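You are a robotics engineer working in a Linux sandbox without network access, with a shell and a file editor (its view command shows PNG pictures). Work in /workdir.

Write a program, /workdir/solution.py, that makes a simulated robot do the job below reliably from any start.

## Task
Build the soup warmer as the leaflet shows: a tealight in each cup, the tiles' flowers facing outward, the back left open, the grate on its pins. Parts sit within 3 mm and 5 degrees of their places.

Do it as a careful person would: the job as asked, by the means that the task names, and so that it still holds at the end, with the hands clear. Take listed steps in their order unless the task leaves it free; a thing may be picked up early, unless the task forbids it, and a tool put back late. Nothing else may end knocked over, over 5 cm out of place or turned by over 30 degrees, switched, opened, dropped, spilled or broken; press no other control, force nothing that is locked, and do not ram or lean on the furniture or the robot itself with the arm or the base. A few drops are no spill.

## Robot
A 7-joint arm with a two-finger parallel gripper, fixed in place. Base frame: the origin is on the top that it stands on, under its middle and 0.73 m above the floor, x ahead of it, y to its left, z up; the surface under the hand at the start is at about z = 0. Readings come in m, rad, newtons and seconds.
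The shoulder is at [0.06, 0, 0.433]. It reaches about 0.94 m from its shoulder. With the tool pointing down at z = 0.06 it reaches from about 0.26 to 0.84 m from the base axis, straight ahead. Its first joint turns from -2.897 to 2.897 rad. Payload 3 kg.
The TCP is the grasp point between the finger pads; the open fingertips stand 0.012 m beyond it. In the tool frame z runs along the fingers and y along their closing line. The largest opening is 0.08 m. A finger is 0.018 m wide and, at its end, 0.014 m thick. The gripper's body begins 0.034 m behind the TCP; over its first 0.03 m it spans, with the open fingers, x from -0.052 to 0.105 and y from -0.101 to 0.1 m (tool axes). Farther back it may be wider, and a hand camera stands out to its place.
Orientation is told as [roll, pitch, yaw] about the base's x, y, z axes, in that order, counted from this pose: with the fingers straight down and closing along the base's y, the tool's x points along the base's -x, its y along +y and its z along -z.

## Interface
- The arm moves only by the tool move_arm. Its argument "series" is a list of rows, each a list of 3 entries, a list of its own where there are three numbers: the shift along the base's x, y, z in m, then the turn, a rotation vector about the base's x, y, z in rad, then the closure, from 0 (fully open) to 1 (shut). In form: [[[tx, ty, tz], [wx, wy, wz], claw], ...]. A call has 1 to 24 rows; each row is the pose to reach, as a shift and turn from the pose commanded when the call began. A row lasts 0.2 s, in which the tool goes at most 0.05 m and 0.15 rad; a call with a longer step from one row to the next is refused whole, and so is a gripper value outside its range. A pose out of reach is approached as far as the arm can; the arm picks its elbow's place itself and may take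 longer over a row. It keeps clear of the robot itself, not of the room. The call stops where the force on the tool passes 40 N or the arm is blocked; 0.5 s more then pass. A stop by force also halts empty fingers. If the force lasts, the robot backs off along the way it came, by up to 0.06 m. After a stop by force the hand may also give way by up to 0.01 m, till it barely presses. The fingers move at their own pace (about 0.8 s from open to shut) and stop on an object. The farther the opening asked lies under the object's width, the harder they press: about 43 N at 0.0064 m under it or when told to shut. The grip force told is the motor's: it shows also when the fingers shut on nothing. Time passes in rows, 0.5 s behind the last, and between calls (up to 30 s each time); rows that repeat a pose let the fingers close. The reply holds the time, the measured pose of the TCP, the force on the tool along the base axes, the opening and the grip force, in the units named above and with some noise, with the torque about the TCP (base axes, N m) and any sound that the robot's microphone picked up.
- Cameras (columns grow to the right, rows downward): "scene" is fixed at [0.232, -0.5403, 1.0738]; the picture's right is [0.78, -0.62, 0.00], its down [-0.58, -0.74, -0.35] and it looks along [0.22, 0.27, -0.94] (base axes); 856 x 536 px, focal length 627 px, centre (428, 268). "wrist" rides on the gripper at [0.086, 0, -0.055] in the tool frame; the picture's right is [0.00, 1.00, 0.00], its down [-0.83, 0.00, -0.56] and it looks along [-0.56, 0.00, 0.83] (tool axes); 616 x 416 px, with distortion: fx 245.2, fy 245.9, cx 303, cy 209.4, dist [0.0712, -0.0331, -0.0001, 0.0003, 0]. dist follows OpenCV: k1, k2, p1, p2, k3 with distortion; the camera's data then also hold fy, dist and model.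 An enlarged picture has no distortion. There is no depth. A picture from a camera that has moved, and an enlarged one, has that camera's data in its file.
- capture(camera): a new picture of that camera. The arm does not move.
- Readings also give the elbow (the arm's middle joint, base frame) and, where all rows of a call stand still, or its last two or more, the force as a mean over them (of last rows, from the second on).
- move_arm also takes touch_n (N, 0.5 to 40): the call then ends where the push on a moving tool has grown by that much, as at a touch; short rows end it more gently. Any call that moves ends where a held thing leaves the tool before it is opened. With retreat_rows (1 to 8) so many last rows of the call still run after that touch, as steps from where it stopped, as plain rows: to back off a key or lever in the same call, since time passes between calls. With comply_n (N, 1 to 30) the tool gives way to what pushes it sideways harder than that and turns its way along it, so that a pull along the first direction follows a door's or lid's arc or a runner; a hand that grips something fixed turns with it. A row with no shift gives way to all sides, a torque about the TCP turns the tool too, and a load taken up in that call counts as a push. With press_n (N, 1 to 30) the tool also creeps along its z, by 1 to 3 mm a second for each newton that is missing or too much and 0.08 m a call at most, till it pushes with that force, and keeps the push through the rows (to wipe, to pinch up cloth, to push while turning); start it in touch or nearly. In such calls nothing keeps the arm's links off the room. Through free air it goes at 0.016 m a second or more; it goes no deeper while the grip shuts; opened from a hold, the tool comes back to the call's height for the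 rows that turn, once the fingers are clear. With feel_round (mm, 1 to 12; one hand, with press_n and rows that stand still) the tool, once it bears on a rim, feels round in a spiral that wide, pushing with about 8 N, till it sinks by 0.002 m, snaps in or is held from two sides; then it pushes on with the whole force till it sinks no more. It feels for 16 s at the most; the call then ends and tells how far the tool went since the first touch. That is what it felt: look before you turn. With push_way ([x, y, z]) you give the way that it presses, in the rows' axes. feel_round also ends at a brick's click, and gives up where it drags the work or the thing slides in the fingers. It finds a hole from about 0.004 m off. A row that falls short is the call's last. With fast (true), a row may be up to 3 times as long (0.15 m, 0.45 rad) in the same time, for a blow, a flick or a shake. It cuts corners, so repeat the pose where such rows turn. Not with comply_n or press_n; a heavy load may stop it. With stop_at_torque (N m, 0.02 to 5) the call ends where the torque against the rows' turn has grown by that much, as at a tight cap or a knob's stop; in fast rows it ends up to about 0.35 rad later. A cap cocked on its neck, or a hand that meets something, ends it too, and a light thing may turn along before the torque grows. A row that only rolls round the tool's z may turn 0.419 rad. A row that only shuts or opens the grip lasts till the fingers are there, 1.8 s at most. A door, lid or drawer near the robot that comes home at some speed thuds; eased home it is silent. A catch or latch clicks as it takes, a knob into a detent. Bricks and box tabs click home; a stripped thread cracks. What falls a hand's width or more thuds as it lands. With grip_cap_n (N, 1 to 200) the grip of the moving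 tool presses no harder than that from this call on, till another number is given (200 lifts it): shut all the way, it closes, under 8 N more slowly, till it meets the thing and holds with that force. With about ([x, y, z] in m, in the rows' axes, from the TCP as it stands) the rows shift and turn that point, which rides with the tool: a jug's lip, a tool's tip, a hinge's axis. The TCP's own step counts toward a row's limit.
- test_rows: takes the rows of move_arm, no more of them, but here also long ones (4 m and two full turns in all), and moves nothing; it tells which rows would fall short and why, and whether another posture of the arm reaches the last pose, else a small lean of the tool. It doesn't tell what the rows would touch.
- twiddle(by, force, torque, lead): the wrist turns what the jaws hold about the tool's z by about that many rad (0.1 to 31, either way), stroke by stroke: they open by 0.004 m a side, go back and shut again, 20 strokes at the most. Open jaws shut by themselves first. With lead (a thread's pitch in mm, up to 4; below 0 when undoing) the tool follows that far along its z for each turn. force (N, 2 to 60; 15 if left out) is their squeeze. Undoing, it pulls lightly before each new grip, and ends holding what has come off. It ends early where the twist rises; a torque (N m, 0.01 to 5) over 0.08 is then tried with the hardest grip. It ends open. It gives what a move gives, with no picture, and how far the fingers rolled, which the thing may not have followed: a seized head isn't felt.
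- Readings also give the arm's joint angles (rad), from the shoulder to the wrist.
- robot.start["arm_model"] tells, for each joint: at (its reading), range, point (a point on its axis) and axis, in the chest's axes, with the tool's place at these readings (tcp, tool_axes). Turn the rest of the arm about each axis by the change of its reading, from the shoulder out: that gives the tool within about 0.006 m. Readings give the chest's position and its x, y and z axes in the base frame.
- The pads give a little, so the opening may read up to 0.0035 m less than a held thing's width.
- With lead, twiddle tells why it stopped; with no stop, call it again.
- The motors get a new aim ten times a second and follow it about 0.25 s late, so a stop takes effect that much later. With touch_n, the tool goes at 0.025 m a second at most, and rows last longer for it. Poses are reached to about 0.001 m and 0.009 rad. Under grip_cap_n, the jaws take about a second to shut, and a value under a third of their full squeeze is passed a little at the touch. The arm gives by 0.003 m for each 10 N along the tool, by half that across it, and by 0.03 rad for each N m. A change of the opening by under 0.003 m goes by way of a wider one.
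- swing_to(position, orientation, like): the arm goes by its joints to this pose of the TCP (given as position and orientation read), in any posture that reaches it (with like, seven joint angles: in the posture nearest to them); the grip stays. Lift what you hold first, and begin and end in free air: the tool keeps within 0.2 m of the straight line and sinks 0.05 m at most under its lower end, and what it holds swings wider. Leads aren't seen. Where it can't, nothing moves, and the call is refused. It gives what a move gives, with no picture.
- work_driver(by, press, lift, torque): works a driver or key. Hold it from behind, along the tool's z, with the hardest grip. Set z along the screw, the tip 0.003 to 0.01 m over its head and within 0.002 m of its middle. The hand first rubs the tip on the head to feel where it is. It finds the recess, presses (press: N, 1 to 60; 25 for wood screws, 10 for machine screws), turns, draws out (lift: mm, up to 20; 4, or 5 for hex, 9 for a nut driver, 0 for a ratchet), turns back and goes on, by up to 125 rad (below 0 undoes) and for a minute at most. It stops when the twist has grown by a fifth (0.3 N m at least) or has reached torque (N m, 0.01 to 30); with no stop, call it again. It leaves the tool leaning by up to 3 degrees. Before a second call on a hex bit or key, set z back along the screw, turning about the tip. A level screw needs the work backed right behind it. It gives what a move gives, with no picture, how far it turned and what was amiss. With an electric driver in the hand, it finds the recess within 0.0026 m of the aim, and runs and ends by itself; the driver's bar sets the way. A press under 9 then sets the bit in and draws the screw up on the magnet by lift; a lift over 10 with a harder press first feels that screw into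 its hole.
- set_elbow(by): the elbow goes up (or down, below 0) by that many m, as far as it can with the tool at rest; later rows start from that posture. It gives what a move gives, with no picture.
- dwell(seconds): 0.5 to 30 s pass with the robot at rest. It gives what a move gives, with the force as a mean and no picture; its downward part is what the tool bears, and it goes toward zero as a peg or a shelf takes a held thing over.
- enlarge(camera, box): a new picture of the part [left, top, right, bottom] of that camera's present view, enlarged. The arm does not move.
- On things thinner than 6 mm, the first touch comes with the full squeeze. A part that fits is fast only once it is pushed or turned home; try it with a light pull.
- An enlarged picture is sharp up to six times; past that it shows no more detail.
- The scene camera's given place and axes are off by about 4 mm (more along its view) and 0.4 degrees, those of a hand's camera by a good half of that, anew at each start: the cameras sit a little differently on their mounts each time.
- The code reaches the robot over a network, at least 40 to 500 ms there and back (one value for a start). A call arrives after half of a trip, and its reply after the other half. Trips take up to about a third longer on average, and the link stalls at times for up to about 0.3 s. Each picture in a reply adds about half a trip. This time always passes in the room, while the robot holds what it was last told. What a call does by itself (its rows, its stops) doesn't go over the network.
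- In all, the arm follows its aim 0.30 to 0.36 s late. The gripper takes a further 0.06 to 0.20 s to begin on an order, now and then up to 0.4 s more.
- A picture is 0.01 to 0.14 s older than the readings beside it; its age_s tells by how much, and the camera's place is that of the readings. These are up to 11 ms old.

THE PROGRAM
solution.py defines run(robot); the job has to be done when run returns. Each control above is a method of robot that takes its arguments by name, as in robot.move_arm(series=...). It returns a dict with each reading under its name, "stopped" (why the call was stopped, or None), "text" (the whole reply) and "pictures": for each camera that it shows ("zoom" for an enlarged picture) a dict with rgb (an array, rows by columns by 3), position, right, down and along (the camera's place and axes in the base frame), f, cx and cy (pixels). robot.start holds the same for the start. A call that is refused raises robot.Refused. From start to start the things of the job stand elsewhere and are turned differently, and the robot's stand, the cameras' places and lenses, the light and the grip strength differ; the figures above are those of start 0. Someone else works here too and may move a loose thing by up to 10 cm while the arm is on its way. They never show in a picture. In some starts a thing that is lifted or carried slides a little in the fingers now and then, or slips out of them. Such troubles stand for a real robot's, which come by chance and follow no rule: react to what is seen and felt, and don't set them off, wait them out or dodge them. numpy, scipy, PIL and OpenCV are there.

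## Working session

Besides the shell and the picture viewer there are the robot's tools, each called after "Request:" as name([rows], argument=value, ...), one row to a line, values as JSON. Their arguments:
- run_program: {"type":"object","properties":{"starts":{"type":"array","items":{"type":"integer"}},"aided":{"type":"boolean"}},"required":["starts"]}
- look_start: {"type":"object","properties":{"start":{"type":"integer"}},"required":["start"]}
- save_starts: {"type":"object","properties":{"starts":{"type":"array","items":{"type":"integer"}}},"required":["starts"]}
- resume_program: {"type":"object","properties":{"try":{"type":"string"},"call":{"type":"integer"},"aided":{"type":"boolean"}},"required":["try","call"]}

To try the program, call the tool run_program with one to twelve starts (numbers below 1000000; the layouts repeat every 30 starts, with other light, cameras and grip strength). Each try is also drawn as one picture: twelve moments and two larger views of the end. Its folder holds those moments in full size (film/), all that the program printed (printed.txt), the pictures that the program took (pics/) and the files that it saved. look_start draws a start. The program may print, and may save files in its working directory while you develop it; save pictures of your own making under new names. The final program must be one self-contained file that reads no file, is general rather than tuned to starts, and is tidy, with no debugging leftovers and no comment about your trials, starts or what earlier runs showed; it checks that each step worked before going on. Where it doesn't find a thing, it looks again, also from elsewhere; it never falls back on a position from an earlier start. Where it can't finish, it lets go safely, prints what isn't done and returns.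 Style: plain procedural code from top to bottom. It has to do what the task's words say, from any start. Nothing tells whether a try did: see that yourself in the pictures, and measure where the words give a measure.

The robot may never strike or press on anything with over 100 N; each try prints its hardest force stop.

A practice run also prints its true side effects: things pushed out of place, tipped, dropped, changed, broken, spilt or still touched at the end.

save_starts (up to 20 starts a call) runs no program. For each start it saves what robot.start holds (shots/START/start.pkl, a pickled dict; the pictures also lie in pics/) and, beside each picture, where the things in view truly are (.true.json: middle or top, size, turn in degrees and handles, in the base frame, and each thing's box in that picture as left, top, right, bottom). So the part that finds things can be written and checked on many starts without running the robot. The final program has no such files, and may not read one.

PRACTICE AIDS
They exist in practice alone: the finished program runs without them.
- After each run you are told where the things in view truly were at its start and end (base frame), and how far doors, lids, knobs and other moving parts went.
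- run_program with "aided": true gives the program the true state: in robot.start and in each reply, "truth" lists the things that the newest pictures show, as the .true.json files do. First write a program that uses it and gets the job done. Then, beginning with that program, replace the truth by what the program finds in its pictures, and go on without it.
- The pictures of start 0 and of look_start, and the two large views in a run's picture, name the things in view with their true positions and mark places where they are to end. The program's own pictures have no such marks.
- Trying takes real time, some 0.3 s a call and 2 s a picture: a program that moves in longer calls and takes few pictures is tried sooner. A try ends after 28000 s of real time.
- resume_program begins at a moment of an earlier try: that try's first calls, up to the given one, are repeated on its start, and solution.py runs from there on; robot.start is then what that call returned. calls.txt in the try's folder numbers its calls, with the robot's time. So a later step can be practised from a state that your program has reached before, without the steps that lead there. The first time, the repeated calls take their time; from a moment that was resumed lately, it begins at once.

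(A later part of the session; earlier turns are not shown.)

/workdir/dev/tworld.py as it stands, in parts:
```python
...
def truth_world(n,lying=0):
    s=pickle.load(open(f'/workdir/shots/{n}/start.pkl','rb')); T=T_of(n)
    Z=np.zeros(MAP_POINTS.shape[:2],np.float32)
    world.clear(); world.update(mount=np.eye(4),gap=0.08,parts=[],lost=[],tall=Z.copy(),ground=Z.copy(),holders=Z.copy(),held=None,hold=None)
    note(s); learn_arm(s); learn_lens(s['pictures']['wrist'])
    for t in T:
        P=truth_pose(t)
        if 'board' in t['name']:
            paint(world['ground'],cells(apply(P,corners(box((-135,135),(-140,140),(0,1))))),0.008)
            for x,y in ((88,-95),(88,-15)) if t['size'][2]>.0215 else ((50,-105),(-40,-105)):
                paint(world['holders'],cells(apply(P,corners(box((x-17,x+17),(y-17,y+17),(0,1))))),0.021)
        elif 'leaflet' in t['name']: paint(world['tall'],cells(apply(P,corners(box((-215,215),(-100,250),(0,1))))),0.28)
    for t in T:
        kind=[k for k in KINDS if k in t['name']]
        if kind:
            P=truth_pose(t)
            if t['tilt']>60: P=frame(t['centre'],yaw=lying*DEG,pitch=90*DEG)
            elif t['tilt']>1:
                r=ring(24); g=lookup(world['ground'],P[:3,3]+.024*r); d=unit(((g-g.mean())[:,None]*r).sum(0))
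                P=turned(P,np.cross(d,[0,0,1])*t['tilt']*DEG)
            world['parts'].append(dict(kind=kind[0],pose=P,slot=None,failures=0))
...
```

```bash
cd /workdir && cat dev/tplan.py | head -40; sed -i "s/held=None,hold=None)$/held=None,hold=None,chance=np.random.default_rng(0))/" dev/tworld.py; (timeout 560 python3 dev/tworld.py 10 17 24 8 19 > /tmp/h0.txt 2>&1 & timeout 560 python3 dev/tworld.py 0 1 4 18 13 16 >/tmp/r0.txt 2>&1; wait); cat /tmp/h0.txt /tmp/r0.txt | cut -c1-300
```

```text
exec(open('/workdir/dev/lib.py').read())
def fmt(p): return "(%.0f %.0f %.0f y%.0f t%.0f)" % (*(p[:3, 3] * 1000), heading(p) / DEG, tilt(p) / DEG)
in_reach=lambda w:True
ONLY=os.environ.get('ONLY')
def dry():
    o=[]; world['chance']=np.random.default_rng(0)
    for _ in range(20):
        kind = next((kind for kind in SLOTS if seats(kind) and loose(kind) and (not ONLY or kind in ONLY)), None)
        if kind is None: break
        t0=time.time(); plan=choose(kind)
        if plan is None: o.append('%s NONE %s'%(kind,[fmt(p['pose']) for p in loose(kind)])); [world['parts'].remove(p) for p in []]; world['parts']=[p for p in world['parts'] if p['kind']!=kind or p['slot'] is not None]; continue
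        part=plan['part']; pick=part['pose']@plan['grip']
        o.append('%s%.1f t%.0f/%.0f%s'%(kind[:2],plan['cost'],tilt(pick)/DEG,tilt(plan['place'])/DEG,' SPOT'*('spots' in plan)+(' SLIDE%s'%(plan['slide'][:2]*1000) if 'slide' in plan else '')))
        part['pose']=plan['place']@inv(plan['grip']); world['hand']=shifted(plan['place'],z=.07)
        if 'spots' not in plan and 'slide' not in plan: part['pose'][2,3]-=DROP[kind]; assert take_seat(part)
    return ' | '.join(o)
if __name__=='__main__':
    for n in sys.argv[1:]:
        world.clear(); world.update(pickle.load(open(f'/tmp/w{n}.pkl','rb'))); t0=time.time(); print(n,dry(),'%.0fs'%(time.time()-t0))
10 cu0.1 t6/6 | cu0.4 t6/6 | te0.1 t6/6 | te0.6 t12/12 | po0.0 t0/0 | po0.2 t0/0 | po1.3 t26/26 | post NONE ['(266 -91 10 y144 t90)'] | ti0.2 t0/0 | ti0.5 t12/12 | ti1.8 t12/12 | gr0.7 t12/12 43s
17 cu0.0 t0/0 | cu0.0 t0/0 | te0.0 t0/0 | te0.0 t0/0 | po0.0 t0/0 | po0.8 t6/6 | po1.3 t19/19 | post NONE ['(171 120 10 y144 t90)'] | ti0.2 t0/0 | ti0.2 t0/0 | ti0.1 t0/0 | gr0.1 t0/0 34s
24 cu0.0 t0/0 | cu0.0 t0/0 | te0.0 t0/0 | te0.1 t6/6 | po5.4 t42/42 SLIDE[ 60.6 -35. ] | po7.4 t33/33 SPOT | po3.7 t26/64 | po0.0 t0/0 | po0.2 t0/0 | po2.2 t35/35 | ti0.2 t0/0 | ti0.2 t0/0 | ti0.1 t0/0 | gr0.0 t0/0 40s
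8 cu0.1 t6/6 | cu0.1 t6/6 | te0.1 t0/0 | te1.0 t12/12 | po0.0 t0/0 | po0.2 t12/12 | po1.2 t26/26 | po8.1 t45/45 | ti0.2 t0/0 | ti0.3 t6/6 | ti0.2 t6/6 | gr0.3 t12/12 33s
19 cu0.0 t0/0 | cu0.0 t0/0 | te0.0 t0/0 | te0.2 t0/0 | po5.2 t42/42 SLIDE[-49.5  49.5] | po6.8 t19/19 SPOT | po3.5 t20/70 | po0.4 t12/12 | po0.5 t12/12 | po1.2 t26/26 | ti0.2 t0/0 | ti0.2 t0/0 | ti0.1 t0/0 | gr0.0 t0/0 47s
0 cu0.0 t0/0 | cu0.1 t6/6 | te0.0 t0/0 | te0.0 t0/0 | po4.7 t0/0 SPOT | po3.5 t20/70 | po0.0 t0/0 | po0.9 t19/19 | po2.1 t35/35 | ti0.2 t0/0 | ti0.2 t0/0 | ti0.1 t0/0 | gr0.4 t12/12 32s
1 cu0.0 t0/0 | cu0.2 t0/0 | te0.0 t0/0 | te0.1 t6/6 | po3.8 t20/70 | po0.0 t0/0 | po0.0 t0/0 | po0.4 t12/12 | ti0.2 t0/0 | ti0.3 t6/6 | ti0.7 t12/12 | gr0.0 t0/0 25s
4 cu0.0 t0/0 | cu0.0 t0/0 | te0.0 t0/0 | te0.1 t6/6 | po3.1 t26/64 | po0.6 t19/19 | po0.7 t19/19 | po1.9 t12/12 | ti0.2 t0/0 | ti0.1 t0/0 | ti0.1 t0/0 | gr0.2 t6/6 25s
18 cu0.0 t0/0 | cu0.2 t0/0 | te0.0 t0/0 | te0.0 t0/0 | po3.3 t24/24 SLIDE[-22.5  39. ] | po6.4 t19/19 SPOT | po3.5 t20/70 | po0.0 t0/0 | po0.5 t12/12 | po0.8 t19/19 | ti0.2 t0/0 | ti0.1 t0/0 | ti0.1 t0/0 | gr0.2 t6/6 52s
13 cu0.0 t6/6 | cu0.2 t6/6 | te0.2 t0/0 | te2.7 t17/17 SLIDE[-67.6 -18.1] | te0.0 t0/0 | po0.0 t0/0 | po0.0 t0/0 | ti0.2 t6/6 | ti0.4 t12/12 | ti1.2 t26/26 | gr0.0 t0/0 22s
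16 cu0.0 t0/0 | cu0.0 t0/0 | te0.0 t0/0 | te8.1 t32/32 SLIDE[-43.5  11.6] | te0.5 t19/19 | po0.0 t0/0 | po0.0 t0/0 | po0.2 t6/6 | po0.2 t12/12 | ti0.2 t0/0 | ti0.3 t6/6 | ti0.2 t12/12 | gr0.2 t6/6 34s
```

```bash
cd /workdir && ls . dev src && wc -l src/* && cat dev/build.sh
```

```text
.:
dev
pics
runs
shots
solution.py
src
start0
v

dev:
base0.py
brief.sh
build.sh
col.py
dbg.py
e1.py
e2.py
e3.py
e4.py
holds.py
k18.npy
k18b.npy
lib.py
m18.pkl
meas.py
meas2.py
meas3.py
mont.py
refit.py
t1.py
t2.py
t3.py
t4.py
t5.py
t6.py
t7.py
t8.py
t9.py
tfind.py
tplan.py
tsurvey.py
tworld.py

src:
1_geometry.py
2_vision.py
3_arm.py
4_plan.py
5_job.py
  293 src/1_geometry.py
  546 src/2_vision.py
  268 src/3_arm.py
  137 src/4_plan.py
  351 src/5_job.py
 1595 total
#!/bin/bash
# dev/build.sh [final]
cd /workdir
cat src/*.py > solution.py
[ "$1" = final ] || cat dev/dbg.py $2 >> solution.py
python3 -m py_compile solution.py && wc -l solution.py; rm -rf __pycache__
```

```bash
cd /workdir && cat src/1_geometry.py src/3_arm.py
```

```text
"""Builds the soup warmer: cups, tealights, posts, tiles, grate, in the leaflet's order.

Parts are found by their colours in the hand camera's pictures and measured by fitting their
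edges. Each is looked at again before it is gripped, in the fingers before it is put in, and in
its place afterwards. Lengths are in metres, and poses are 4 x 4 matrices. A part's frame is at its
middle; the hand's frame is at the TCP, with z toward the wrist and x away from the camera.
"""
import cv2
import numpy as np
from scipy import ndimage
from scipy.spatial.transform import Rotation

MM = 0.001
DEG = np.pi / 180
world = {}


# ---------------------------------------------------------------- poses

def frame(place=(0, 0, 0), yaw=0.0, pitch=0.0, roll=0.0):
    pose = np.eye(4)
    pose[:3, :3] = Rotation.from_euler("xyz", [roll, pitch, yaw]).as_matrix()
    pose[:3, 3] = place
    return pose


def nudge(step):
    """The pose made of a shift and a rotation vector; rows of them give as many poses."""
    pose = np.tile(np.eye(4), (*step.shape[:-1], 1, 1))
    pose[..., :3, :3] = Rotation.from_rotvec(step[..., 3:6]).as_matrix()
    pose[..., :3, 3] = step[..., :3]
    return pose


def shifted(pose, x=0.0, y=0.0, z=0.0):
    moved = pose.copy()
    moved[..., :3, 3] += (x, y, z)
    return moved


def turned(pose, turn):
    """A pose turned on the spot by a rotation vector in the base axes."""
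    moved = pose.copy()
    moved[:3, :3] = Rotation.from_rotvec(turn).as_matrix() @ pose[:3, :3]
    return moved


def difference(target, pose):
    """The shift and the rotation vector, in the base axes, that lead from pose to target."""
    turn = Rotation.from_matrix(target[:3, :3] @ pose[:3, :3].T).as_rotvec()
    return target[:3, 3] - pose[:3, 3], turn


def apply(pose, points):
    return np.asarray(points) @ pose[:3, :3].T + pose[:3, 3]


def heading(pose):
    return np.arctan2(-pose[..., 0, 1], pose[..., 1, 1])


def tilt(pose):
    return np.arccos(np.clip(pose[..., 2, 2], -1, 1))


def apart(first, second):
    return np.linalg.norm(first[:3, 3] - second[:3, 3])


def askew(first, second):
    return np.linalg.norm(difference(first, second)[1])


def unit(vectors):
    return vectors / (np.linalg.norm(vectors, axis=-1, keepdims=True) + 1e-12)


inv = np.linalg.inv


# ---------------------------------------------------------------- shapes (given in mm)

def box(x, y, z):
    """A solid: its middle, its half sizes and whether it is round."""
    spans = np.array([x, y, z], float) * MM
    return spans.mean(1), np.abs(spans[:, 1] - spans[:, 0]) / 2, False


def cylinder(radius, z):
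    return box((-radius, radius), (-radius, radius), z)[:2] + (True,)


def ring(count):
    angles = np.arange(count) * 2 * np.pi / count
    return np.c_[np.cos(angles), np.sin(angles), np.zeros(count)]


def corners(solid):
    middle, half, is_round = solid
    plan = ring(16) if is_round else np.array([[1, 1, 0], [-1, 1, 0], [-1, -1, 0], [1, -1, 0]])
    return middle + half * np.vstack([plan + [0, 0, 1], plan - [0, 0, 1]])


def within(solids, points):
    inside = np.zeros(len(points), bool)
    for middle, half, is_round in solids:
        local = np.abs(points - middle) / half
        inside |= (local < 1).all(1) & (not is_round or np.hypot(local[:, 0], local[:, 1]) < 1)
    return inside


def edge_samples(points, tangents, first, second, bevel):
    """Rows of point, tangent, the normals of the two faces that meet there, and edge radius."""
    columns = np.broadcast_arrays(points, tangents, first, second)
    return np.c_[np.hstack(columns), np.full(len(points), bevel * MM)]


def circle_edges(middle, radius, count, up=1, side=1, bevel=0.0):
    """The rim of a round body (side 1), or a line on a flat face (side 0)."""
    out, face = ring(count), np.array([0.0, 0.0, up])
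    return edge_samples((np.array(middle) + radius * out) * MM, np.cross(face, out), face,
                        out if side else face, bevel)


def rectangle_edges(middle, half, spacing):
    """The outline of a rectangle on a face that looks up."""
    points = corners((np.array(middle) * MM, np.array([*half, 0]) * MM, False))[:4]
    lines = []
    for start, end in zip(points, np.roll(points, 1, 0)):
        count = max(2, round(np.linalg.norm(end - start) / MM / spacing))
        along = (np.arange(count)[:, None] + 1) / (count + 1)
        lines.append(edge_samples(start + along * (end - start), unit(end - start),
                                  [0, 0, 1], [0, 0, 1], 0))
    return np.vstack(lines)


def box_edges(solids, spacing, bevel, least=3):
    """The outer edges of a body made of boxes."""
    lines, axes = [], np.eye(3)
    for middle, half, _ in solids:
        for axis in range(3):
            count = max(least, round(2 * half[axis] / MM / spacing))
            along = (2 * (np.arange(count)[:, None] + 1) / (count + 1) - 1) * axes[axis]
            for first in (axes[axis - 1], -axes[axis - 1]):
                for second in (axes[axis - 2], -axes[axis - 2]):
                    points = middle + half * (along + first + second)
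                    seam = within(solids, points + 0.1 * MM * (first - second))
                    seam |= within(solids, points + 0.1 * MM * (second - first))
                    lines.append(edge_samples(points, axes[axis], first, second, bevel)[~seam])
    return np.vstack(lines)


def skin(solids, spacing):
    """Samples of a body's surface: rows of point and outward normal, as long as the area it stands for."""
    rows = []
    for middle, half, is_round in solids:
        counts = np.ceil(2 * half / MM / spacing).astype(int)
        for normal in np.vstack([np.eye(3), -np.eye(3)]):
            steps = [[side] if side else (2 * np.arange(count) + 1) / count - 1
                     for side, count in zip(normal, counts)]
            grid = np.stack(np.meshgrid(*steps), -1).reshape(-1, 3)
            normals = np.tile(normal * 4 * half[normal == 0].prod() / len(grid), (len(grid), 1))
            if is_round and not normal[2]:
                grid[:, :2] = unit(grid[:, :2])
                normals = grid * [1, 1, 0] * np.linalg.norm(normals[0]) * np.pi / 4
            points = middle + half * grid
            outer = ~within(solids, points + 0.1 * MM * unit(normals))
            outer &= within(solids, points - 0.1 * MM * unit(normals))
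            rows.append(np.c_[points, normals][outer])
    return np.vstack(rows)


def top_of(samples):
    return samples[samples[:, 5] > 0]


def tile_skin():
    """A tile is beige but for its face, which is white with pink flowers."""
    samples = skin(TILE, 5.6)
    face = samples[:, 4] < 0
    bloom = np.any([np.hypot(samples[:, 0] / MM - x, samples[:, 2] / MM) < radius for x, radius in FLOWERS], 0)
    return dict(pink=samples[face & bloom] * [1, 1, 1, 3, 3, 3], glaze=samples[face & ~bloom],
                beige=samples[~face])


def posed_edges(pose, edges):
    directions = edges[:, 3:12].reshape(-1, 3) @ pose[:3, :3].T
    return np.c_[apply(pose, edges[:, :3]), directions.reshape(-1, 9), edges[:, 12]]


SIGNS = [(-1, -1), (1, -1), (1, 1), (-1, 1)]
SOCKETS = [(65 * x, 65 * y) for x, y in SIGNS]
RECESSES = [(-28, 0), (28, 0)]
LABEL = (0, -75.6, 11.2)
FLOWERS = [(-31, 9), (0, 13), (31, 9)]
TILE_FACE = frame((0, -2 * MM, 0), roll=90 * DEG)

BASE = [box((-82.5, 82.5), (-82.5, 82.5), (-11, 11))]
CUP = [cylinder(22.2, (-9, 9))]
TEALIGHT = [cylinder(19, (-8, 8))]
POST = [box((2.5 * x, 10 * x), (2.5 * y, 10 * y), (-25.5, 28.5)) for x, y in SIGNS] + [
    box((-5, 5), (-5, 5), (-25.5, 28.5)), box((-7, 7), (-7, 7), (-35.3, -25.5)),
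    cylinder(3.5, (28.5, 36.5))]
TILE = [box((-59.5, 59.5), (-2, 2), (-25, 25))]
GRATE = [box(x, (-57, 57), (-4.5, 4.5)) for x in ((-74, -57), (-36, -28), (-4, 4), (28, 36), (57, 74))] + [
    box((-74, 74), (57 * side, 74 * side), (-4.5, 4.5)) for side in (-1, 1)]

# For each kind: its solids, half size, how many turns about its z look alike, how many the kit
# holds, its skin by colours, and its edges.
KINDS = {
    "base": dict(
        solids=BASE, half=(82.5, 82.5, 11), alike=4, count=1,
        skin=dict(slate=top_of(skin(BASE, 9))),
        edges=np.vstack([box_edges(BASE, 7, 0.7), rectangle_edges(LABEL, (25.2, 4.6), 5)]
                        + [rectangle_edges((x, y, 10.8), (7.4, 7.4), 3) for x, y in SOCKETS])),
    "cup": dict(
        solids=CUP, half=(22.2, 22.2, 9), alike=24, count=2,
        skin=dict(gold=skin(CUP, 4.5)),
        edges=np.vstack([circle_edges((0, 0, 9), 22.2, 60, bevel=0.3),
                         circle_edges((0, 0, -7.5), 22.2, 60, up=-1, bevel=0.3)])),
    "tealight": dict(
        solids=TEALIGHT, half=(19, 19, 8), alike=24, count=2,
        skin=dict(white=top_of(skin(TEALIGHT, 3))),
        edges=np.vstack([circle_edges((0, 0, 8), 19, 60, bevel=0.3),
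                         circle_edges((0, 0, -8), 19, 40, up=-1, bevel=0.8)])),
    "post": dict(
        solids=POST, half=(10, 10, 36.5), alike=4, count=4,
        skin=dict(copper=skin([box((-10, 10), (-10, 10), (-25.5, 28.5))] + POST[-2:], 4.5)),
        edges=box_edges(POST[:-1], 2.5, 0.3)),
    "tile": dict(
        solids=TILE, half=(59.5, 2, 25), alike=1, count=3,
        skin=tile_skin(),
        edges=np.vstack([box_edges([box((-59.5, 59.5), (-2.1, 2.1), (-25, 25))], 6, 0.4, least=9)] + [
            posed_edges(TILE_FACE, circle_edges((x, 0, 0), 0.33 * radius, 12, side=0))
            for x, radius in FLOWERS])),
    "grate": dict(
        solids=GRATE, half=(74, 74, 4.5), alike=2, count=1,
        skin=dict(black=skin(GRATE, 9)),
        edges=box_edges(GRATE, 5, 0.3)),
}
ROUND = ("cup", "tealight")

# Where the parts belong, in the frame of the base and in the leaflet's order.
SLOTS = {
    "cup": [frame((x * MM, y * MM, 15.5 * MM)) for x, y in RECESSES],
    "tealight": [frame((x * MM, y * MM, 24 * MM)) for x, y in RECESSES],
    "post": [frame((x * MM, y * MM, 36.5 * MM)) for x, y in SOCKETS],
    "tile": [frame(yaw=yaw * DEG) @ frame((0, -65 * MM, 36 * MM)) for yaw in (0, 90, -90)],
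    "grate": [frame((0, 0, 69.5 * MM))],
}


def extent(kind, margin=0.0):
    return corners((0, np.array(KINDS[kind]["half"]) * MM + margin, kind in ROUND))


def alike(kind, pose):
    count = KINDS[kind]["alike"]
    return [pose @ frame(yaw=k * 2 * np.pi / count) for k in range(count)]


def height_under(kind, pose):
    """How far a part reaches below its middle."""
    half, up = np.array(KINDS[kind]["half"]) * MM, np.abs(pose[..., 2, :3])
    if kind in ROUND:
        return half[0] * np.hypot(up[..., 0], up[..., 1]) + half[2] * up[..., 2]
    return up @ half


def levelled(kind, pose):
    """The nearest pose in which a part rests squarely on one of its sides."""
    up = pose[2, :3]
    side = np.eye(3)[np.abs(up).argmax()] * np.sign(up)
    if kind in ROUND and not side[2]:
        side = unit(up * [1, 1, 0])
    axis = pose[:3, :3] @ np.cross(side, up)
    return turned(pose, unit(axis) * np.arcsin(np.linalg.norm(axis)))


def finger_solids(gap):
    inner = gap / MM / 2
    return [box((-width, width), (side * inner, side * (inner + thickness)), z)
            for side in (-1, 1)
            for width, thickness, z in ((9, 14.5, (-12, 6)), (10, 21, (6, 20)), (11, 27, (20, 36)))]


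HAND = [box((-19, 19), (-103, 103), (34, 44)), box((-24, 24), (-103, 103), (44, 60)),
        box((-32, 32), (-103, 103), (60, 105)), box((30, 54), (-24, 24), (45, 88)),
        box((-105, -75), (-20, 20), (48, 66)), box((-113, -30), (-20, 20), (64, 98)),
        cylinder(48, (105, 200))]
PALM = box((-17, 17), (-100, 100), (35.5, 100))
PLINTH = box((-195, 153), (-136, 216), (0, 101))
ROBOT = [box((-195, 153), (-136, 216), (68, 101)), box((-70, 160), (-100, 100), (101, 330))]


# ---------------------------------------------------------------- the arm

def learn_arm(start):
    model, chest = start["arm_model"], np.array(start["chest position"])
    hand = frame(chest + model["tcp"])
    hand[:3, :3] = np.array(model["tool_axes"]).T * [-1, 1, -1]
    world["arm"] = dict(at=np.array(model["at"]), range=np.array(model["range"]), hand=hand,
                        axes=np.array(model["axis"]), points=chest + model["point"])


def arm_chain(joints):
    """For rows of joint angles: the hand's poses, and the joints' axes and places."""
    arm = world["arm"]
    pose, axes, points = np.tile(np.eye(4), (len(joints), 1, 1)), [], []
    for angles, axis, point in zip((joints - arm["at"]).T, arm["axes"], arm["points"]):
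        axes.append(pose[:, :3, :3] @ axis)
        points.append(pose[:, :3, :3] @ point + pose[:, :3, 3])
        turn = np.tile(np.eye(4), (len(joints), 1, 1))
        turn[:, :3, :3] = Rotation.from_rotvec(np.outer(angles, axis)).as_matrix()
        turn[:, :3, 3] = point - turn[:, :3, :3] @ point
        pose = pose @ turn
    return pose @ arm["hand"], np.stack(axes, 1), np.stack(points, 1)


def polar(poses):
    """Bearing and distance from the shoulder, and the hand's twist against that bearing."""
    offset = poses[..., :2, 3] - world["arm"]["points"][0, :2]
    bearing = np.arctan2(offset[..., 1], offset[..., 0])
    middle = -world["arm"]["range"][6].mean()
    twist = (heading(poses) - bearing - middle + np.pi) % (2 * np.pi) - np.pi + middle
    return bearing, np.linalg.norm(offset, axis=-1), twist


def solve_joints(poses, seeds):
    """Joint angles near these for hand poses, and how near the arm is to its limits (inf: out of reach)."""
    low, high = world["arm"]["range"].T + np.outer([0.4, -0.03], np.arange(7) == 3)
    joints = seeds
    for count in range(36):
        hands, axes, points = arm_chain(joints)
        turn = Rotation.from_matrix(poses[:, :3, :3] @ hands[:, :3, :3].transpose(0, 2, 1)).as_rotvec()
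        miss = np.c_[poses[:, :3, 3] - hands[:, :3, 3], 0.3 * turn]
        slopes = np.dstack([np.cross(axes, hands[:, None, :3, 3] - points), 0.3 * axes])
        drift = 0.1 * (seeds - joints) * [0, 0, 1, 0, 1, 0, 0] * (count < 24)
        rest = miss - (slopes * drift[..., None]).sum(1)
        damped = slopes.transpose(0, 2, 1) @ slopes + 4e-4 * np.eye(6)
        step = (slopes @ np.linalg.solve(damped, rest[..., None]))[..., 0] + drift
        step /= np.maximum(1, np.abs(step).max(1, keepdims=True) / 0.4)
        joints = np.clip(joints + step, low, high)
    spare = np.minimum(joints - low, high - joints)
    strain = (np.maximum(0.4 - spare, 0) ** 2).sum(1) * 12 + 0.1 * joints[:, 4] ** 2
    reached = (np.linalg.norm(miss, axis=1) < MM) & (spare.min(1) > 0.02)
    return joints, np.where(reached, strain, np.inf)


def cramped(joints):
    """Tells where the arm would fold too tightly if the hand were lifted from these postures."""
    wrist = arm_chain(joints)[2][:, 5] - world["arm"]["points"][0]
    wrist[:, 2] += np.clip(-wrist[:, 2], 0, 0.085)
    return np.linalg.norm(wrist, axis=1) < 0.24


def postures(poses):
    """Joint angles for hand poses, with their strain. Close to the robot the wrist is swung aside."""
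    bearing, _, twist = polar(poses)
    seeds = np.tile([0, 0.4, 0, 2.0, 0, 0.7, 0], (len(poses), 1))
    seeds[:, 0], seeds[:, 6] = bearing, -twist
    joints, strain = solve_joints(poses, seeds)
    tight = cramped(joints) | (joints[:, 3] > 2.9)
    strain[cramped(joints)] = np.inf
    for side in (1, -1) if tight.any() else ():
        aside = seeds[tight] + [0, 0.2, 0, 0.6, 0, -0.9, 0] + side * np.array([-0.8, 0, 0.9, 0, 1.5, 0, -1.3])
        other, other_strain = solve_joints(poses[tight], aside)
        better = (other_strain + 1 < strain[tight]) & ~cramped(other)
        index = np.flatnonzero(tight)[better]
        joints[index], strain[index] = other[better], other_strain[better] + 1
    return joints, strain


def note(reply):
    """Takes in the readings of a reply."""
    world["hand"] = frame(reply["position"], *reply["orientation"][::-1])
    world.update(gap=reply["finger_gap"], joints=np.array(reply["joint angles"]))
    if world["held"]:
        world["held"]["pose"] = world["hand"] @ world["hold"]
    return reply


def rows_to(poses):
    """The rows that lead through these poses; their turns go on smoothly past half a circle."""
    rows, last = [], np.zeros(3)
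    for pose in poses:
        shift, turn = difference(pose, world["hand"])
        last = min(turn, turn - 2 * np.pi * unit(turn), key=lambda option: np.linalg.norm(option - last))
        rows.append([shift.tolist(), last.tolist(), world["claw"]])
    return rows


def follow(waypoints, stride=42 * MM, settle=2, **options):
    """Moves the hand through poses in short rows. Tells whether it got to the last one."""
    poses, last = [], world["hand"]
    for waypoint in waypoints:
        shift, turn = difference(waypoint, last)
        count = int(max(np.linalg.norm(shift) / stride, np.linalg.norm(turn) / 0.125)) + 1
        for share in np.arange(1, count + 1) / count:
            poses.append(shifted(turned(last, share * turn), *share * shift))
        last = waypoint
    while poses:
        batch, poses = poses[:24 - settle], poses[24 - settle:]
        series = rows_to(batch + batch[-1:] * (0 if poses else settle))
        stopped = note(world["robot"].move_arm(series=series, **options))["stopped"]
        if stopped or apart(world["hand"], batch[-1]) > 5 * MM or askew(world["hand"], batch[-1]) > 0.02 + DEG:
            return False
    return True


def ask_gap(width):
    """Sets the opening of the fingers for the moves to come."""
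    world["claw"] = float(np.clip(1 - width / 0.08, 0, 1))


# ---------------------------------------------------------------- keeping clear

def surface_points(solids, spacing):
    points = []
    for middle, half, is_round in solids:
        counts = np.ceil(2 * half / spacing).astype(int) + 1
        grid = np.stack(np.meshgrid(*[np.linspace(-1, 1, count) for count in counts]), -1).reshape(-1, 3)
        grid = grid[np.abs(grid).max(1) > 0.999]
        if is_round:
            grid[:, :2] /= np.maximum(1, np.linalg.norm(grid[:, :2], axis=1, keepdims=True))
        points.append(middle + half * grid)
    return np.vstack(points)


def height_map(without=None):
    """The height of what stands on the table, but for one part."""
    heights = np.zeros_like(world["ground"])
    bodies = [corners(PLINTH)] + [apply(part["pose"], corners(solid)) for part in world["parts"]
                                  if part is not without for solid in KINDS[part["kind"]]["solids"]]
    for body in sorted(bodies, key=lambda body: body[:, 2].max()):
        paint(heights, cells(body), float(body[:, 2].max()))
    return np.maximum.reduce([heights, world["ground"], world["holders"], world["tall"]])


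def headroom(heights, poses, points):
    """For each pose, how far the lowest of these points is above the map."""
    placed = points @ poses[:, :3, :3].transpose(0, 2, 1) + poses[:, None, :3, 3]
    return (placed[..., 2] - lookup(heights, placed)).min(1)


def crowding(heights, poses, gap):
    """How close the hand comes to things at these poses (inf: it would touch them)."""
    fingers, body = surface_points(finger_solids(gap), 7 * MM), surface_points(HAND, 14 * MM)
    cost = np.zeros(len(poses))
    for margin, penalty in ((2, np.inf), (4, 2.0), (8, 0.6), (16, 0.15)):
        live = np.isfinite(cost)
        close = headroom(cv2.dilate(heights, disc(margin * MM)), poses[live], fingers) < 0.8 * MM
        close |= headroom(cv2.dilate(heights, disc((margin + 4) * MM)), poses[live], body) < (2 + margin / 2) * MM
        cost[live] += np.where(close, penalty, 0)
    return cost


def pose_costs(heights, poses, gap):
    """How awkward these hand poses are for the arm and for what stands around (inf: impossible)."""
    cost = crowding(heights, poses, gap) + 2 * tilt(poses) ** 2
    live = np.isfinite(cost)
    if live.any():
        joints, strain = postures(poses[live])
        elbow, wrist = arm_chain(joints)[2][:, [3, 5]].transpose(1, 0, 2)
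        links = np.stack([wrist + (elbow - wrist) * share for share in (0, 0.2, 0.4, 0.6)], 1)
        room = (links[..., 2] - lookup(cv2.dilate(heights, np.ones((55, 55), np.uint8)), links)).min(1)
        outline = poses[live, :2, :3] @ surface_points(HAND, 60 * MM).T + poses[live, :2, 3:]
        column = np.linalg.norm(outline - world["arm"]["points"][0, :2, None], axis=1).min(1)
        cost[live] += np.where((room > 70 * MM) & (column > 0.125), strain, np.inf)
    return cost


def raised(pose, lift, seed=None):
    """A pose lifted, and moved away from the robot if the arm cannot fold that far; with its posture."""
    outward = frame(yaw=polar(pose)[0])[:3, 0]
    poses = np.array([shifted(pose, *(outward * more * MM + [0, 0, lift])) for more in range(0, 160, 20)])
    joints, strain = postures(poses) if seed is None else solve_joints(poses, np.tile(seed, (len(poses), 1)))
    first = (np.isfinite(strain) & (joints[:, 3] < 2.97)).argmax()
    return poses[first], joints[first]


def route(start, goal):
    """The poses over start and goal between which the arm swings clear of everything, and its postures."""
    load, points = world["held"], surface_points(finger_solids(0.08) + HAND, 20 * MM)
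    if load:
        points = np.vstack([points, apply(world["hold"], surface_points(KINDS[load["kind"]]["solids"], 20 * MM))])
    heights = np.maximum(cv2.dilate(height_map(load), disc(24 * MM)), 80 * MM) + (22 if load else 12) * MM
    lifts = np.maximum(-headroom(heights, np.array([start, goal]), points), 0)
    for _ in range(8):
        tops, ends = zip(raised(start, lifts[0], world["joints"]), raised(goal, lifts[1]))
        joints = np.linspace(*ends, 37)
        lack = np.maximum(-headroom(heights, arm_chain(joints)[0], points), 0)
        if lack.max() < 3 * MM:
            break
        lifts += np.minimum([lack[:26].max(), lack[-26:].max()], 0.08)
    return tops, joints


def swing(pose, joints):
    """Takes the hand to a pose by the joints, into this posture. Tells whether it got there."""
    orientation = Rotation.from_matrix(pose[:3, :3]).as_euler("xyz")
    try:
        note(world["robot"].swing_to(position=pose[:3, 3].tolist(), orientation=orientation.tolist(),
                                     like=joints.tolist()))
    except world["robot"].Refused:
        return False
    return apart(world["hand"], pose) < 5 * MM and askew(world["hand"], pose) < 2 * DEG


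def travel(goal):
    """Goes up, across and down to a pose above the table. Tells whether the hand is there."""
    start = world["hand"]
    (first, last), joints = route(start, goal)
    rise, fall = first[2, 3] - start[2, 3], last[2, 3] - goal[2, 3]
    if rise > 4 * MM:
        follow([shifted(start, z=z * MM) for z in (3, 12, 70) if z * MM < rise] + [first], settle=0)
    bow = polar(np.array([first, last]))[1].max() * (1 - np.cos((joints[-1, 0] - joints[0, 0]) / 2))
    legs = min(1 + int(np.sqrt(bow / 0.15)), 4)
    path = np.concatenate([arm_chain(joints[:-1])[0], [last]])
    for end in range(36 // legs, 37, 36 // legs):
        if not (swing(path[end], joints[end]) or follow(path[end - 36 // legs + 3:end + 1:3])):
            return False
    return fall < 4 * MM or follow([shifted(goal, z=min(fall, 70 * MM)), goal])


# ---------------------------------------------------------------- looking

def look():
    return cover_tall_things(make_view(world["robot"].capture(camera="wrist")["pictures"]["wrist"]))


def look_closely(points):
    """An enlarged picture of the part of the view that holds these points."""
    lens = world["lens"]
    pixels = project(lens, points, world["hand"] @ inv(lens["hand_in_camera"]) @ world["mount"])
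    low, high = np.clip(pixels.min(0), 0, lens["size"]), np.clip(pixels.max(0), 0, lens["size"])
    size = lens["size"] * np.clip(((high - low + 24) / lens["size"]).max(), 1 / 6, 0.95)
    corner = np.clip((low + high - size) / 2, 0, lens["size"] - size)
    area = [int(value) for value in (*corner, *(corner + size))]
    return make_view(world["robot"].enlarge(camera="wrist", box=area)["pictures"]["zoom"])


def viewpoint(target, bearing, slope, distance):
    """The hand's pose that sets the camera a distance from a target, looking down at a slope."""
    sight = frame(yaw=bearing, pitch=slope)[:3, 0]
    hand = frame(yaw=bearing, pitch=slope - 62 * DEG)
    eye = inv(world["lens"]["hand_in_camera"])[:3, 3]
    return shifted(hand, *(target - distance * sight - hand[:3, :3] @ eye))


def look_from(target, bearing, slope, distance, earlier=()):
    """Goes to an easy viewpoint near the one asked for, and away from those of earlier pictures."""
    changes = [(turn, tip, more) for turn in range(-165, 181, 15) for tip in (0, -12, 12) for more in (0, 0.04)]
    poses = np.array([viewpoint(target, bearing + turn * DEG, slope + tip * DEG, distance + more)
                      for turn, tip, more in changes])
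    heights = np.maximum(height_map(world["held"]), 90 * MM)
    cost = pose_costs(heights, poses, 0.08) + np.abs(changes) @ [0.03, 0.04, 10]
    sights = unit((poses @ inv(world["lens"]["hand_in_camera"]))[:, :3, 3] - target)
    for view in earlier:
        cost += 8 * (sights @ unit(camera_of(view)[:3, 3] - target) > np.cos(28 * DEG))
    return np.isfinite(cost.min()) and travel(poses[cost.argmin()])
```

```bash
cd /workdir && cat src/4_plan.py
```

```text
# ---------------------------------------------------------------- choosing grips

# For each kind: its width between the fingers, how deep it enters its seat, how far above its seat
# the fingers may stop it, and how far above its seat it counts as in.
WIDTH = dict(cup=44.4 * MM, tealight=38 * MM, post=20 * MM, tile=4 * MM, grate=8 * MM)
DEPTH = dict(cup=4.5 * MM, tealight=9 * MM, post=11 * MM, tile=54 * MM, grate=8 * MM)
DROP = dict(cup=0, tealight=3.5 * MM, post=0, tile=0, grate=0)
SLACK = dict(cup=2.2 * MM, tealight=5.5 * MM, post=5 * MM, tile=20 * MM, grate=4 * MM)
PLAY = 11 * MM
LEANS = (0, 6, -6, 12, -12, 19, -19, 26, -26)
STEEP = [side * lean for side in (1, -1) for lean in (35, 42, 48, 56, 64, 70, 80, 90)]


def grip_at(height, lean, depth, yaw=0):
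    """The hand's pose on a part: the pads meet its axis at a height, this far from their tips."""
    return frame((0, 0, height * MM), yaw * DEG, lean * DEG) @ frame((0, 0, (12 - depth) * MM))


def grip_above(floor, lean, yaw=0):
    """A grip whose fingertips reach down to a height on the part."""
    return grip_at(floor + 5 * np.cos(lean * DEG) + 9 * abs(np.sin(lean * DEG)), lean, 5, yaw)


def grips(kind):
    """Families of grips on a part: the width they span, a cost for makeshifts, and the hand's poses."""
    if kind in ROUND:
        floor = -2.5 if kind == "cup" else -1
        return [(WIDTH[kind], 0.6 * more, [grip_above(floor + more, lean) for lean in LEANS]) for more in (0, 2.5)]
    if kind == "post":
        usual = [grip_at(15, lean, 6) for lean in LEANS] + [grip_at(12, lean, 2) for lean in STEEP]
        along = [grip_at(height, lean, 2) for height in (22, 0, -14) for lean in STEEP if abs(lean) > 60]
        wide = LEANS + (33, -33, 39, -39, 45, -45)
        return [(20 * MM, 0, usual), (20 * MM, 1.2, along + [grip_at(24, lean, 5) for lean in LEANS]),
                (28 * MM, 5, [grip_at(17, lean, 4, 45) for lean in wide]),
                (73 * MM, 2, [frame(roll=side * 90 * DEG) @ grip_above(-7.5, lean) for lean in wide for side in (1, -1)])]
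    if kind == "tile":
        across = [frame((end * 30 * MM, 0, 0), roll=face * 90 * DEG) @ grip_above(-1, lean, yaw)
                  for end in (1, -1) for face in (1, -1) for yaw in (0, 180) for lean in (0, 10, -10, 20, -20)]
        return [(4 * MM, 0, [grip_at(10, lean, 6, yaw) for lean in LEANS for yaw in (0, 180)]),
                (50 * MM, 0, across)]
    return [(8 * MM, cost, [grip_above(floor, lean, 90) for lean in LEANS]) for floor, cost in ((-5, 0), (-2.5, 1))]


def hand_options(part, poses, holds, gap, lift=0.0):
    """Hand poses (by grip and part pose) with their costs."""
    hands = shifted(np.array(poses)[None] @ np.array(holds)[:, None], z=lift)
    return hands, pose_costs(height_map(part), hands.reshape(-1, 4, 4), gap).reshape(hands.shape[:2])


def plan_moves(part, targets):
    """Ways to take a part to one of the targets: their cost, the grip and the hand's last pose."""
    kind, plans = part["kind"], []
    ends = [pose for target in targets for pose in alike(kind, target)]
    for width, makeshift, holds in grips(kind):
        picks, pick_costs = hand_options(part, alike(kind, part["pose"]), holds, width + PLAY)
        usable = np.isfinite(pick_costs).any(1)
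        if not usable.any():
            continue
        picks, pick_costs, holds = picks[usable], pick_costs[usable], np.array(holds)[usable]
        pick_costs += makeshift + part["failures"] * (2 + world["chance"].random(pick_costs.shape))
        places, place_costs = hand_options(part, ends, holds, width + PLAY, DROP[kind])
        twists = np.abs(polar(picks)[2][:, :, None] - polar(places)[2][:, None])
        costs = pick_costs[:, :, None] + place_costs[:, None] + 0.04 * twists
        grip, pick, place = best = np.unravel_index(costs.argmin(), costs.shape)
        if np.isfinite(costs[best]):
            plans.append(dict(cost=costs[best], part=part, grip=inv(part["pose"]) @ picks[grip, pick],
                              width=width, place=places[grip, place]))
    return plans


def plan_building(part):
    """Ways to take a part straight to a free seat."""
    return plan_moves(part, seats(part["kind"]).values())


def free_spots(part):
    """Poses in which a part can be set down on the open table, to be gripped anew."""
    free = (height_map(part) == 0) & (MAP_POINTS[..., 0] > 0.18)
    room = cv2.distanceTransform(free.astype(np.uint8), cv2.DIST_L2, 5) * CELL
    offset = MAP_POINTS - world["arm"]["points"][0, :2]
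    score = np.minimum(room, 0.13) - 0.25 * np.abs(np.linalg.norm(offset, axis=2) - 0.5)
    score -= 0.03 * np.linalg.norm(MAP_POINTS - part["pose"][:2, 3], axis=2)
    spot = np.unravel_index(score.argmax(), score.shape)
    turns = {"post": [(0, 0), (0, -90), (35, -90), (-35, -90)],
             "tile": [(0, 0), (180, 0)] + [(yaw, end) for yaw in (45, 135, 225, 315) for end in (90, -90)],
             "grate": [(0, 0), (90, 0)]}.get(part["kind"], [(0, 0)])
    poses = [frame(yaw=np.arctan2(*offset[spot][::-1]) + yaw * DEG, pitch=pitch * DEG) for yaw, pitch in turns]
    return [shifted(pose, *MAP_POINTS[spot], height_under(part["kind"], pose)) for pose in poses]


def plan_stopovers(part):
    """Ways to set a part down on the open table, rated also by how it can go on from there."""
    plans, pose = [], part["pose"]
    for spot in free_spots(part):
        ways = plan_moves(part, [spot])
        part["pose"] = spot
        onward = min([plan["cost"] for plan in plan_building(part)] + [30]) if ways else None
        part["pose"] = pose
        if ways and (onward < 30 or apart(pose, spot) > 0.05):
            plans += [dict(plan, cost=plan["cost"] + onward, spots=[spot]) for plan in ways]
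    return plans


def can_grip(part, pose):
    return any(np.isfinite(hand_options(part, alike(part["kind"], pose), holds, width + PLAY)[1]).any()
               for width, _, holds in grips(part["kind"]))


def plan_slides(part, anywhere=False):
    """Ways to slide a low part under the closed fingertips to where it can be gripped."""
    kind, pose, heights = part["kind"], part["pose"], height_map(part)
    half = height_under(kind, pose)
    if half > 15 * MM:
        return []
    room = cv2.distanceTransform((heights < pose[2, 3] - half + 4 * MM).astype(np.uint8), cv2.DIST_L2, 5) * CELL
    body, ways = apply(pose, 0.9 * surface_points(KINDS[kind]["solids"], 6 * MM)), []
    for shift in np.vstack([length * MM * ring(24) for length in (25, 45, 70)]):
        steps = np.linspace(0.1, 1, 10)[:, None] * shift
        level = np.ptp(lookup(world["ground"], pose[:3, 3] + steps)) == 0
        if level and lookup(room, body + steps[:, None]).min() > 0:
            strain = abs(polar(shifted(pose, *shift))[1] - 0.5)
            ways.append((min(lookup(room, body + shift).min(), 0.06) - 0.3 * strain, shift))
    top = pose[:3, 3] + [0, 0, half]
    hands = np.array([frame(top, yaw * DEG, lean * DEG) @ frame((-9 * MM * np.sign(lean), 0, 12 * MM))
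                      for yaw in range(0, 360, 10) for lean in (0, 10, -10, 17, -17, 24, -24, 32, -32, 42)])
    starts, plans = pose_costs(heights, hands, 0), []
    starts += part["failures"] * world["chance"].random(len(starts))
    hands, starts = hands[np.isfinite(starts)], starts[np.isfinite(starts)]
    for merit, shift in sorted(ways, key=lambda way: -way[0])[:12 if len(hands) else 0]:
        costs = starts + sum(pose_costs(heights, shifted(hands, *share * shift), 0) for share in (0.5, 1)) / 2
        if len(plans) < 3 and np.isfinite(costs.min()) and (anywhere or can_grip(part, shifted(pose, *shift))):
            hand = hands[costs.argmin()]
            plans.append(dict(cost=costs.min() - 100 * merit, part=part, grip=inv(pose) @ hand, slide=shift,
                              place=shifted(hand, *shift)))
    return plans
```

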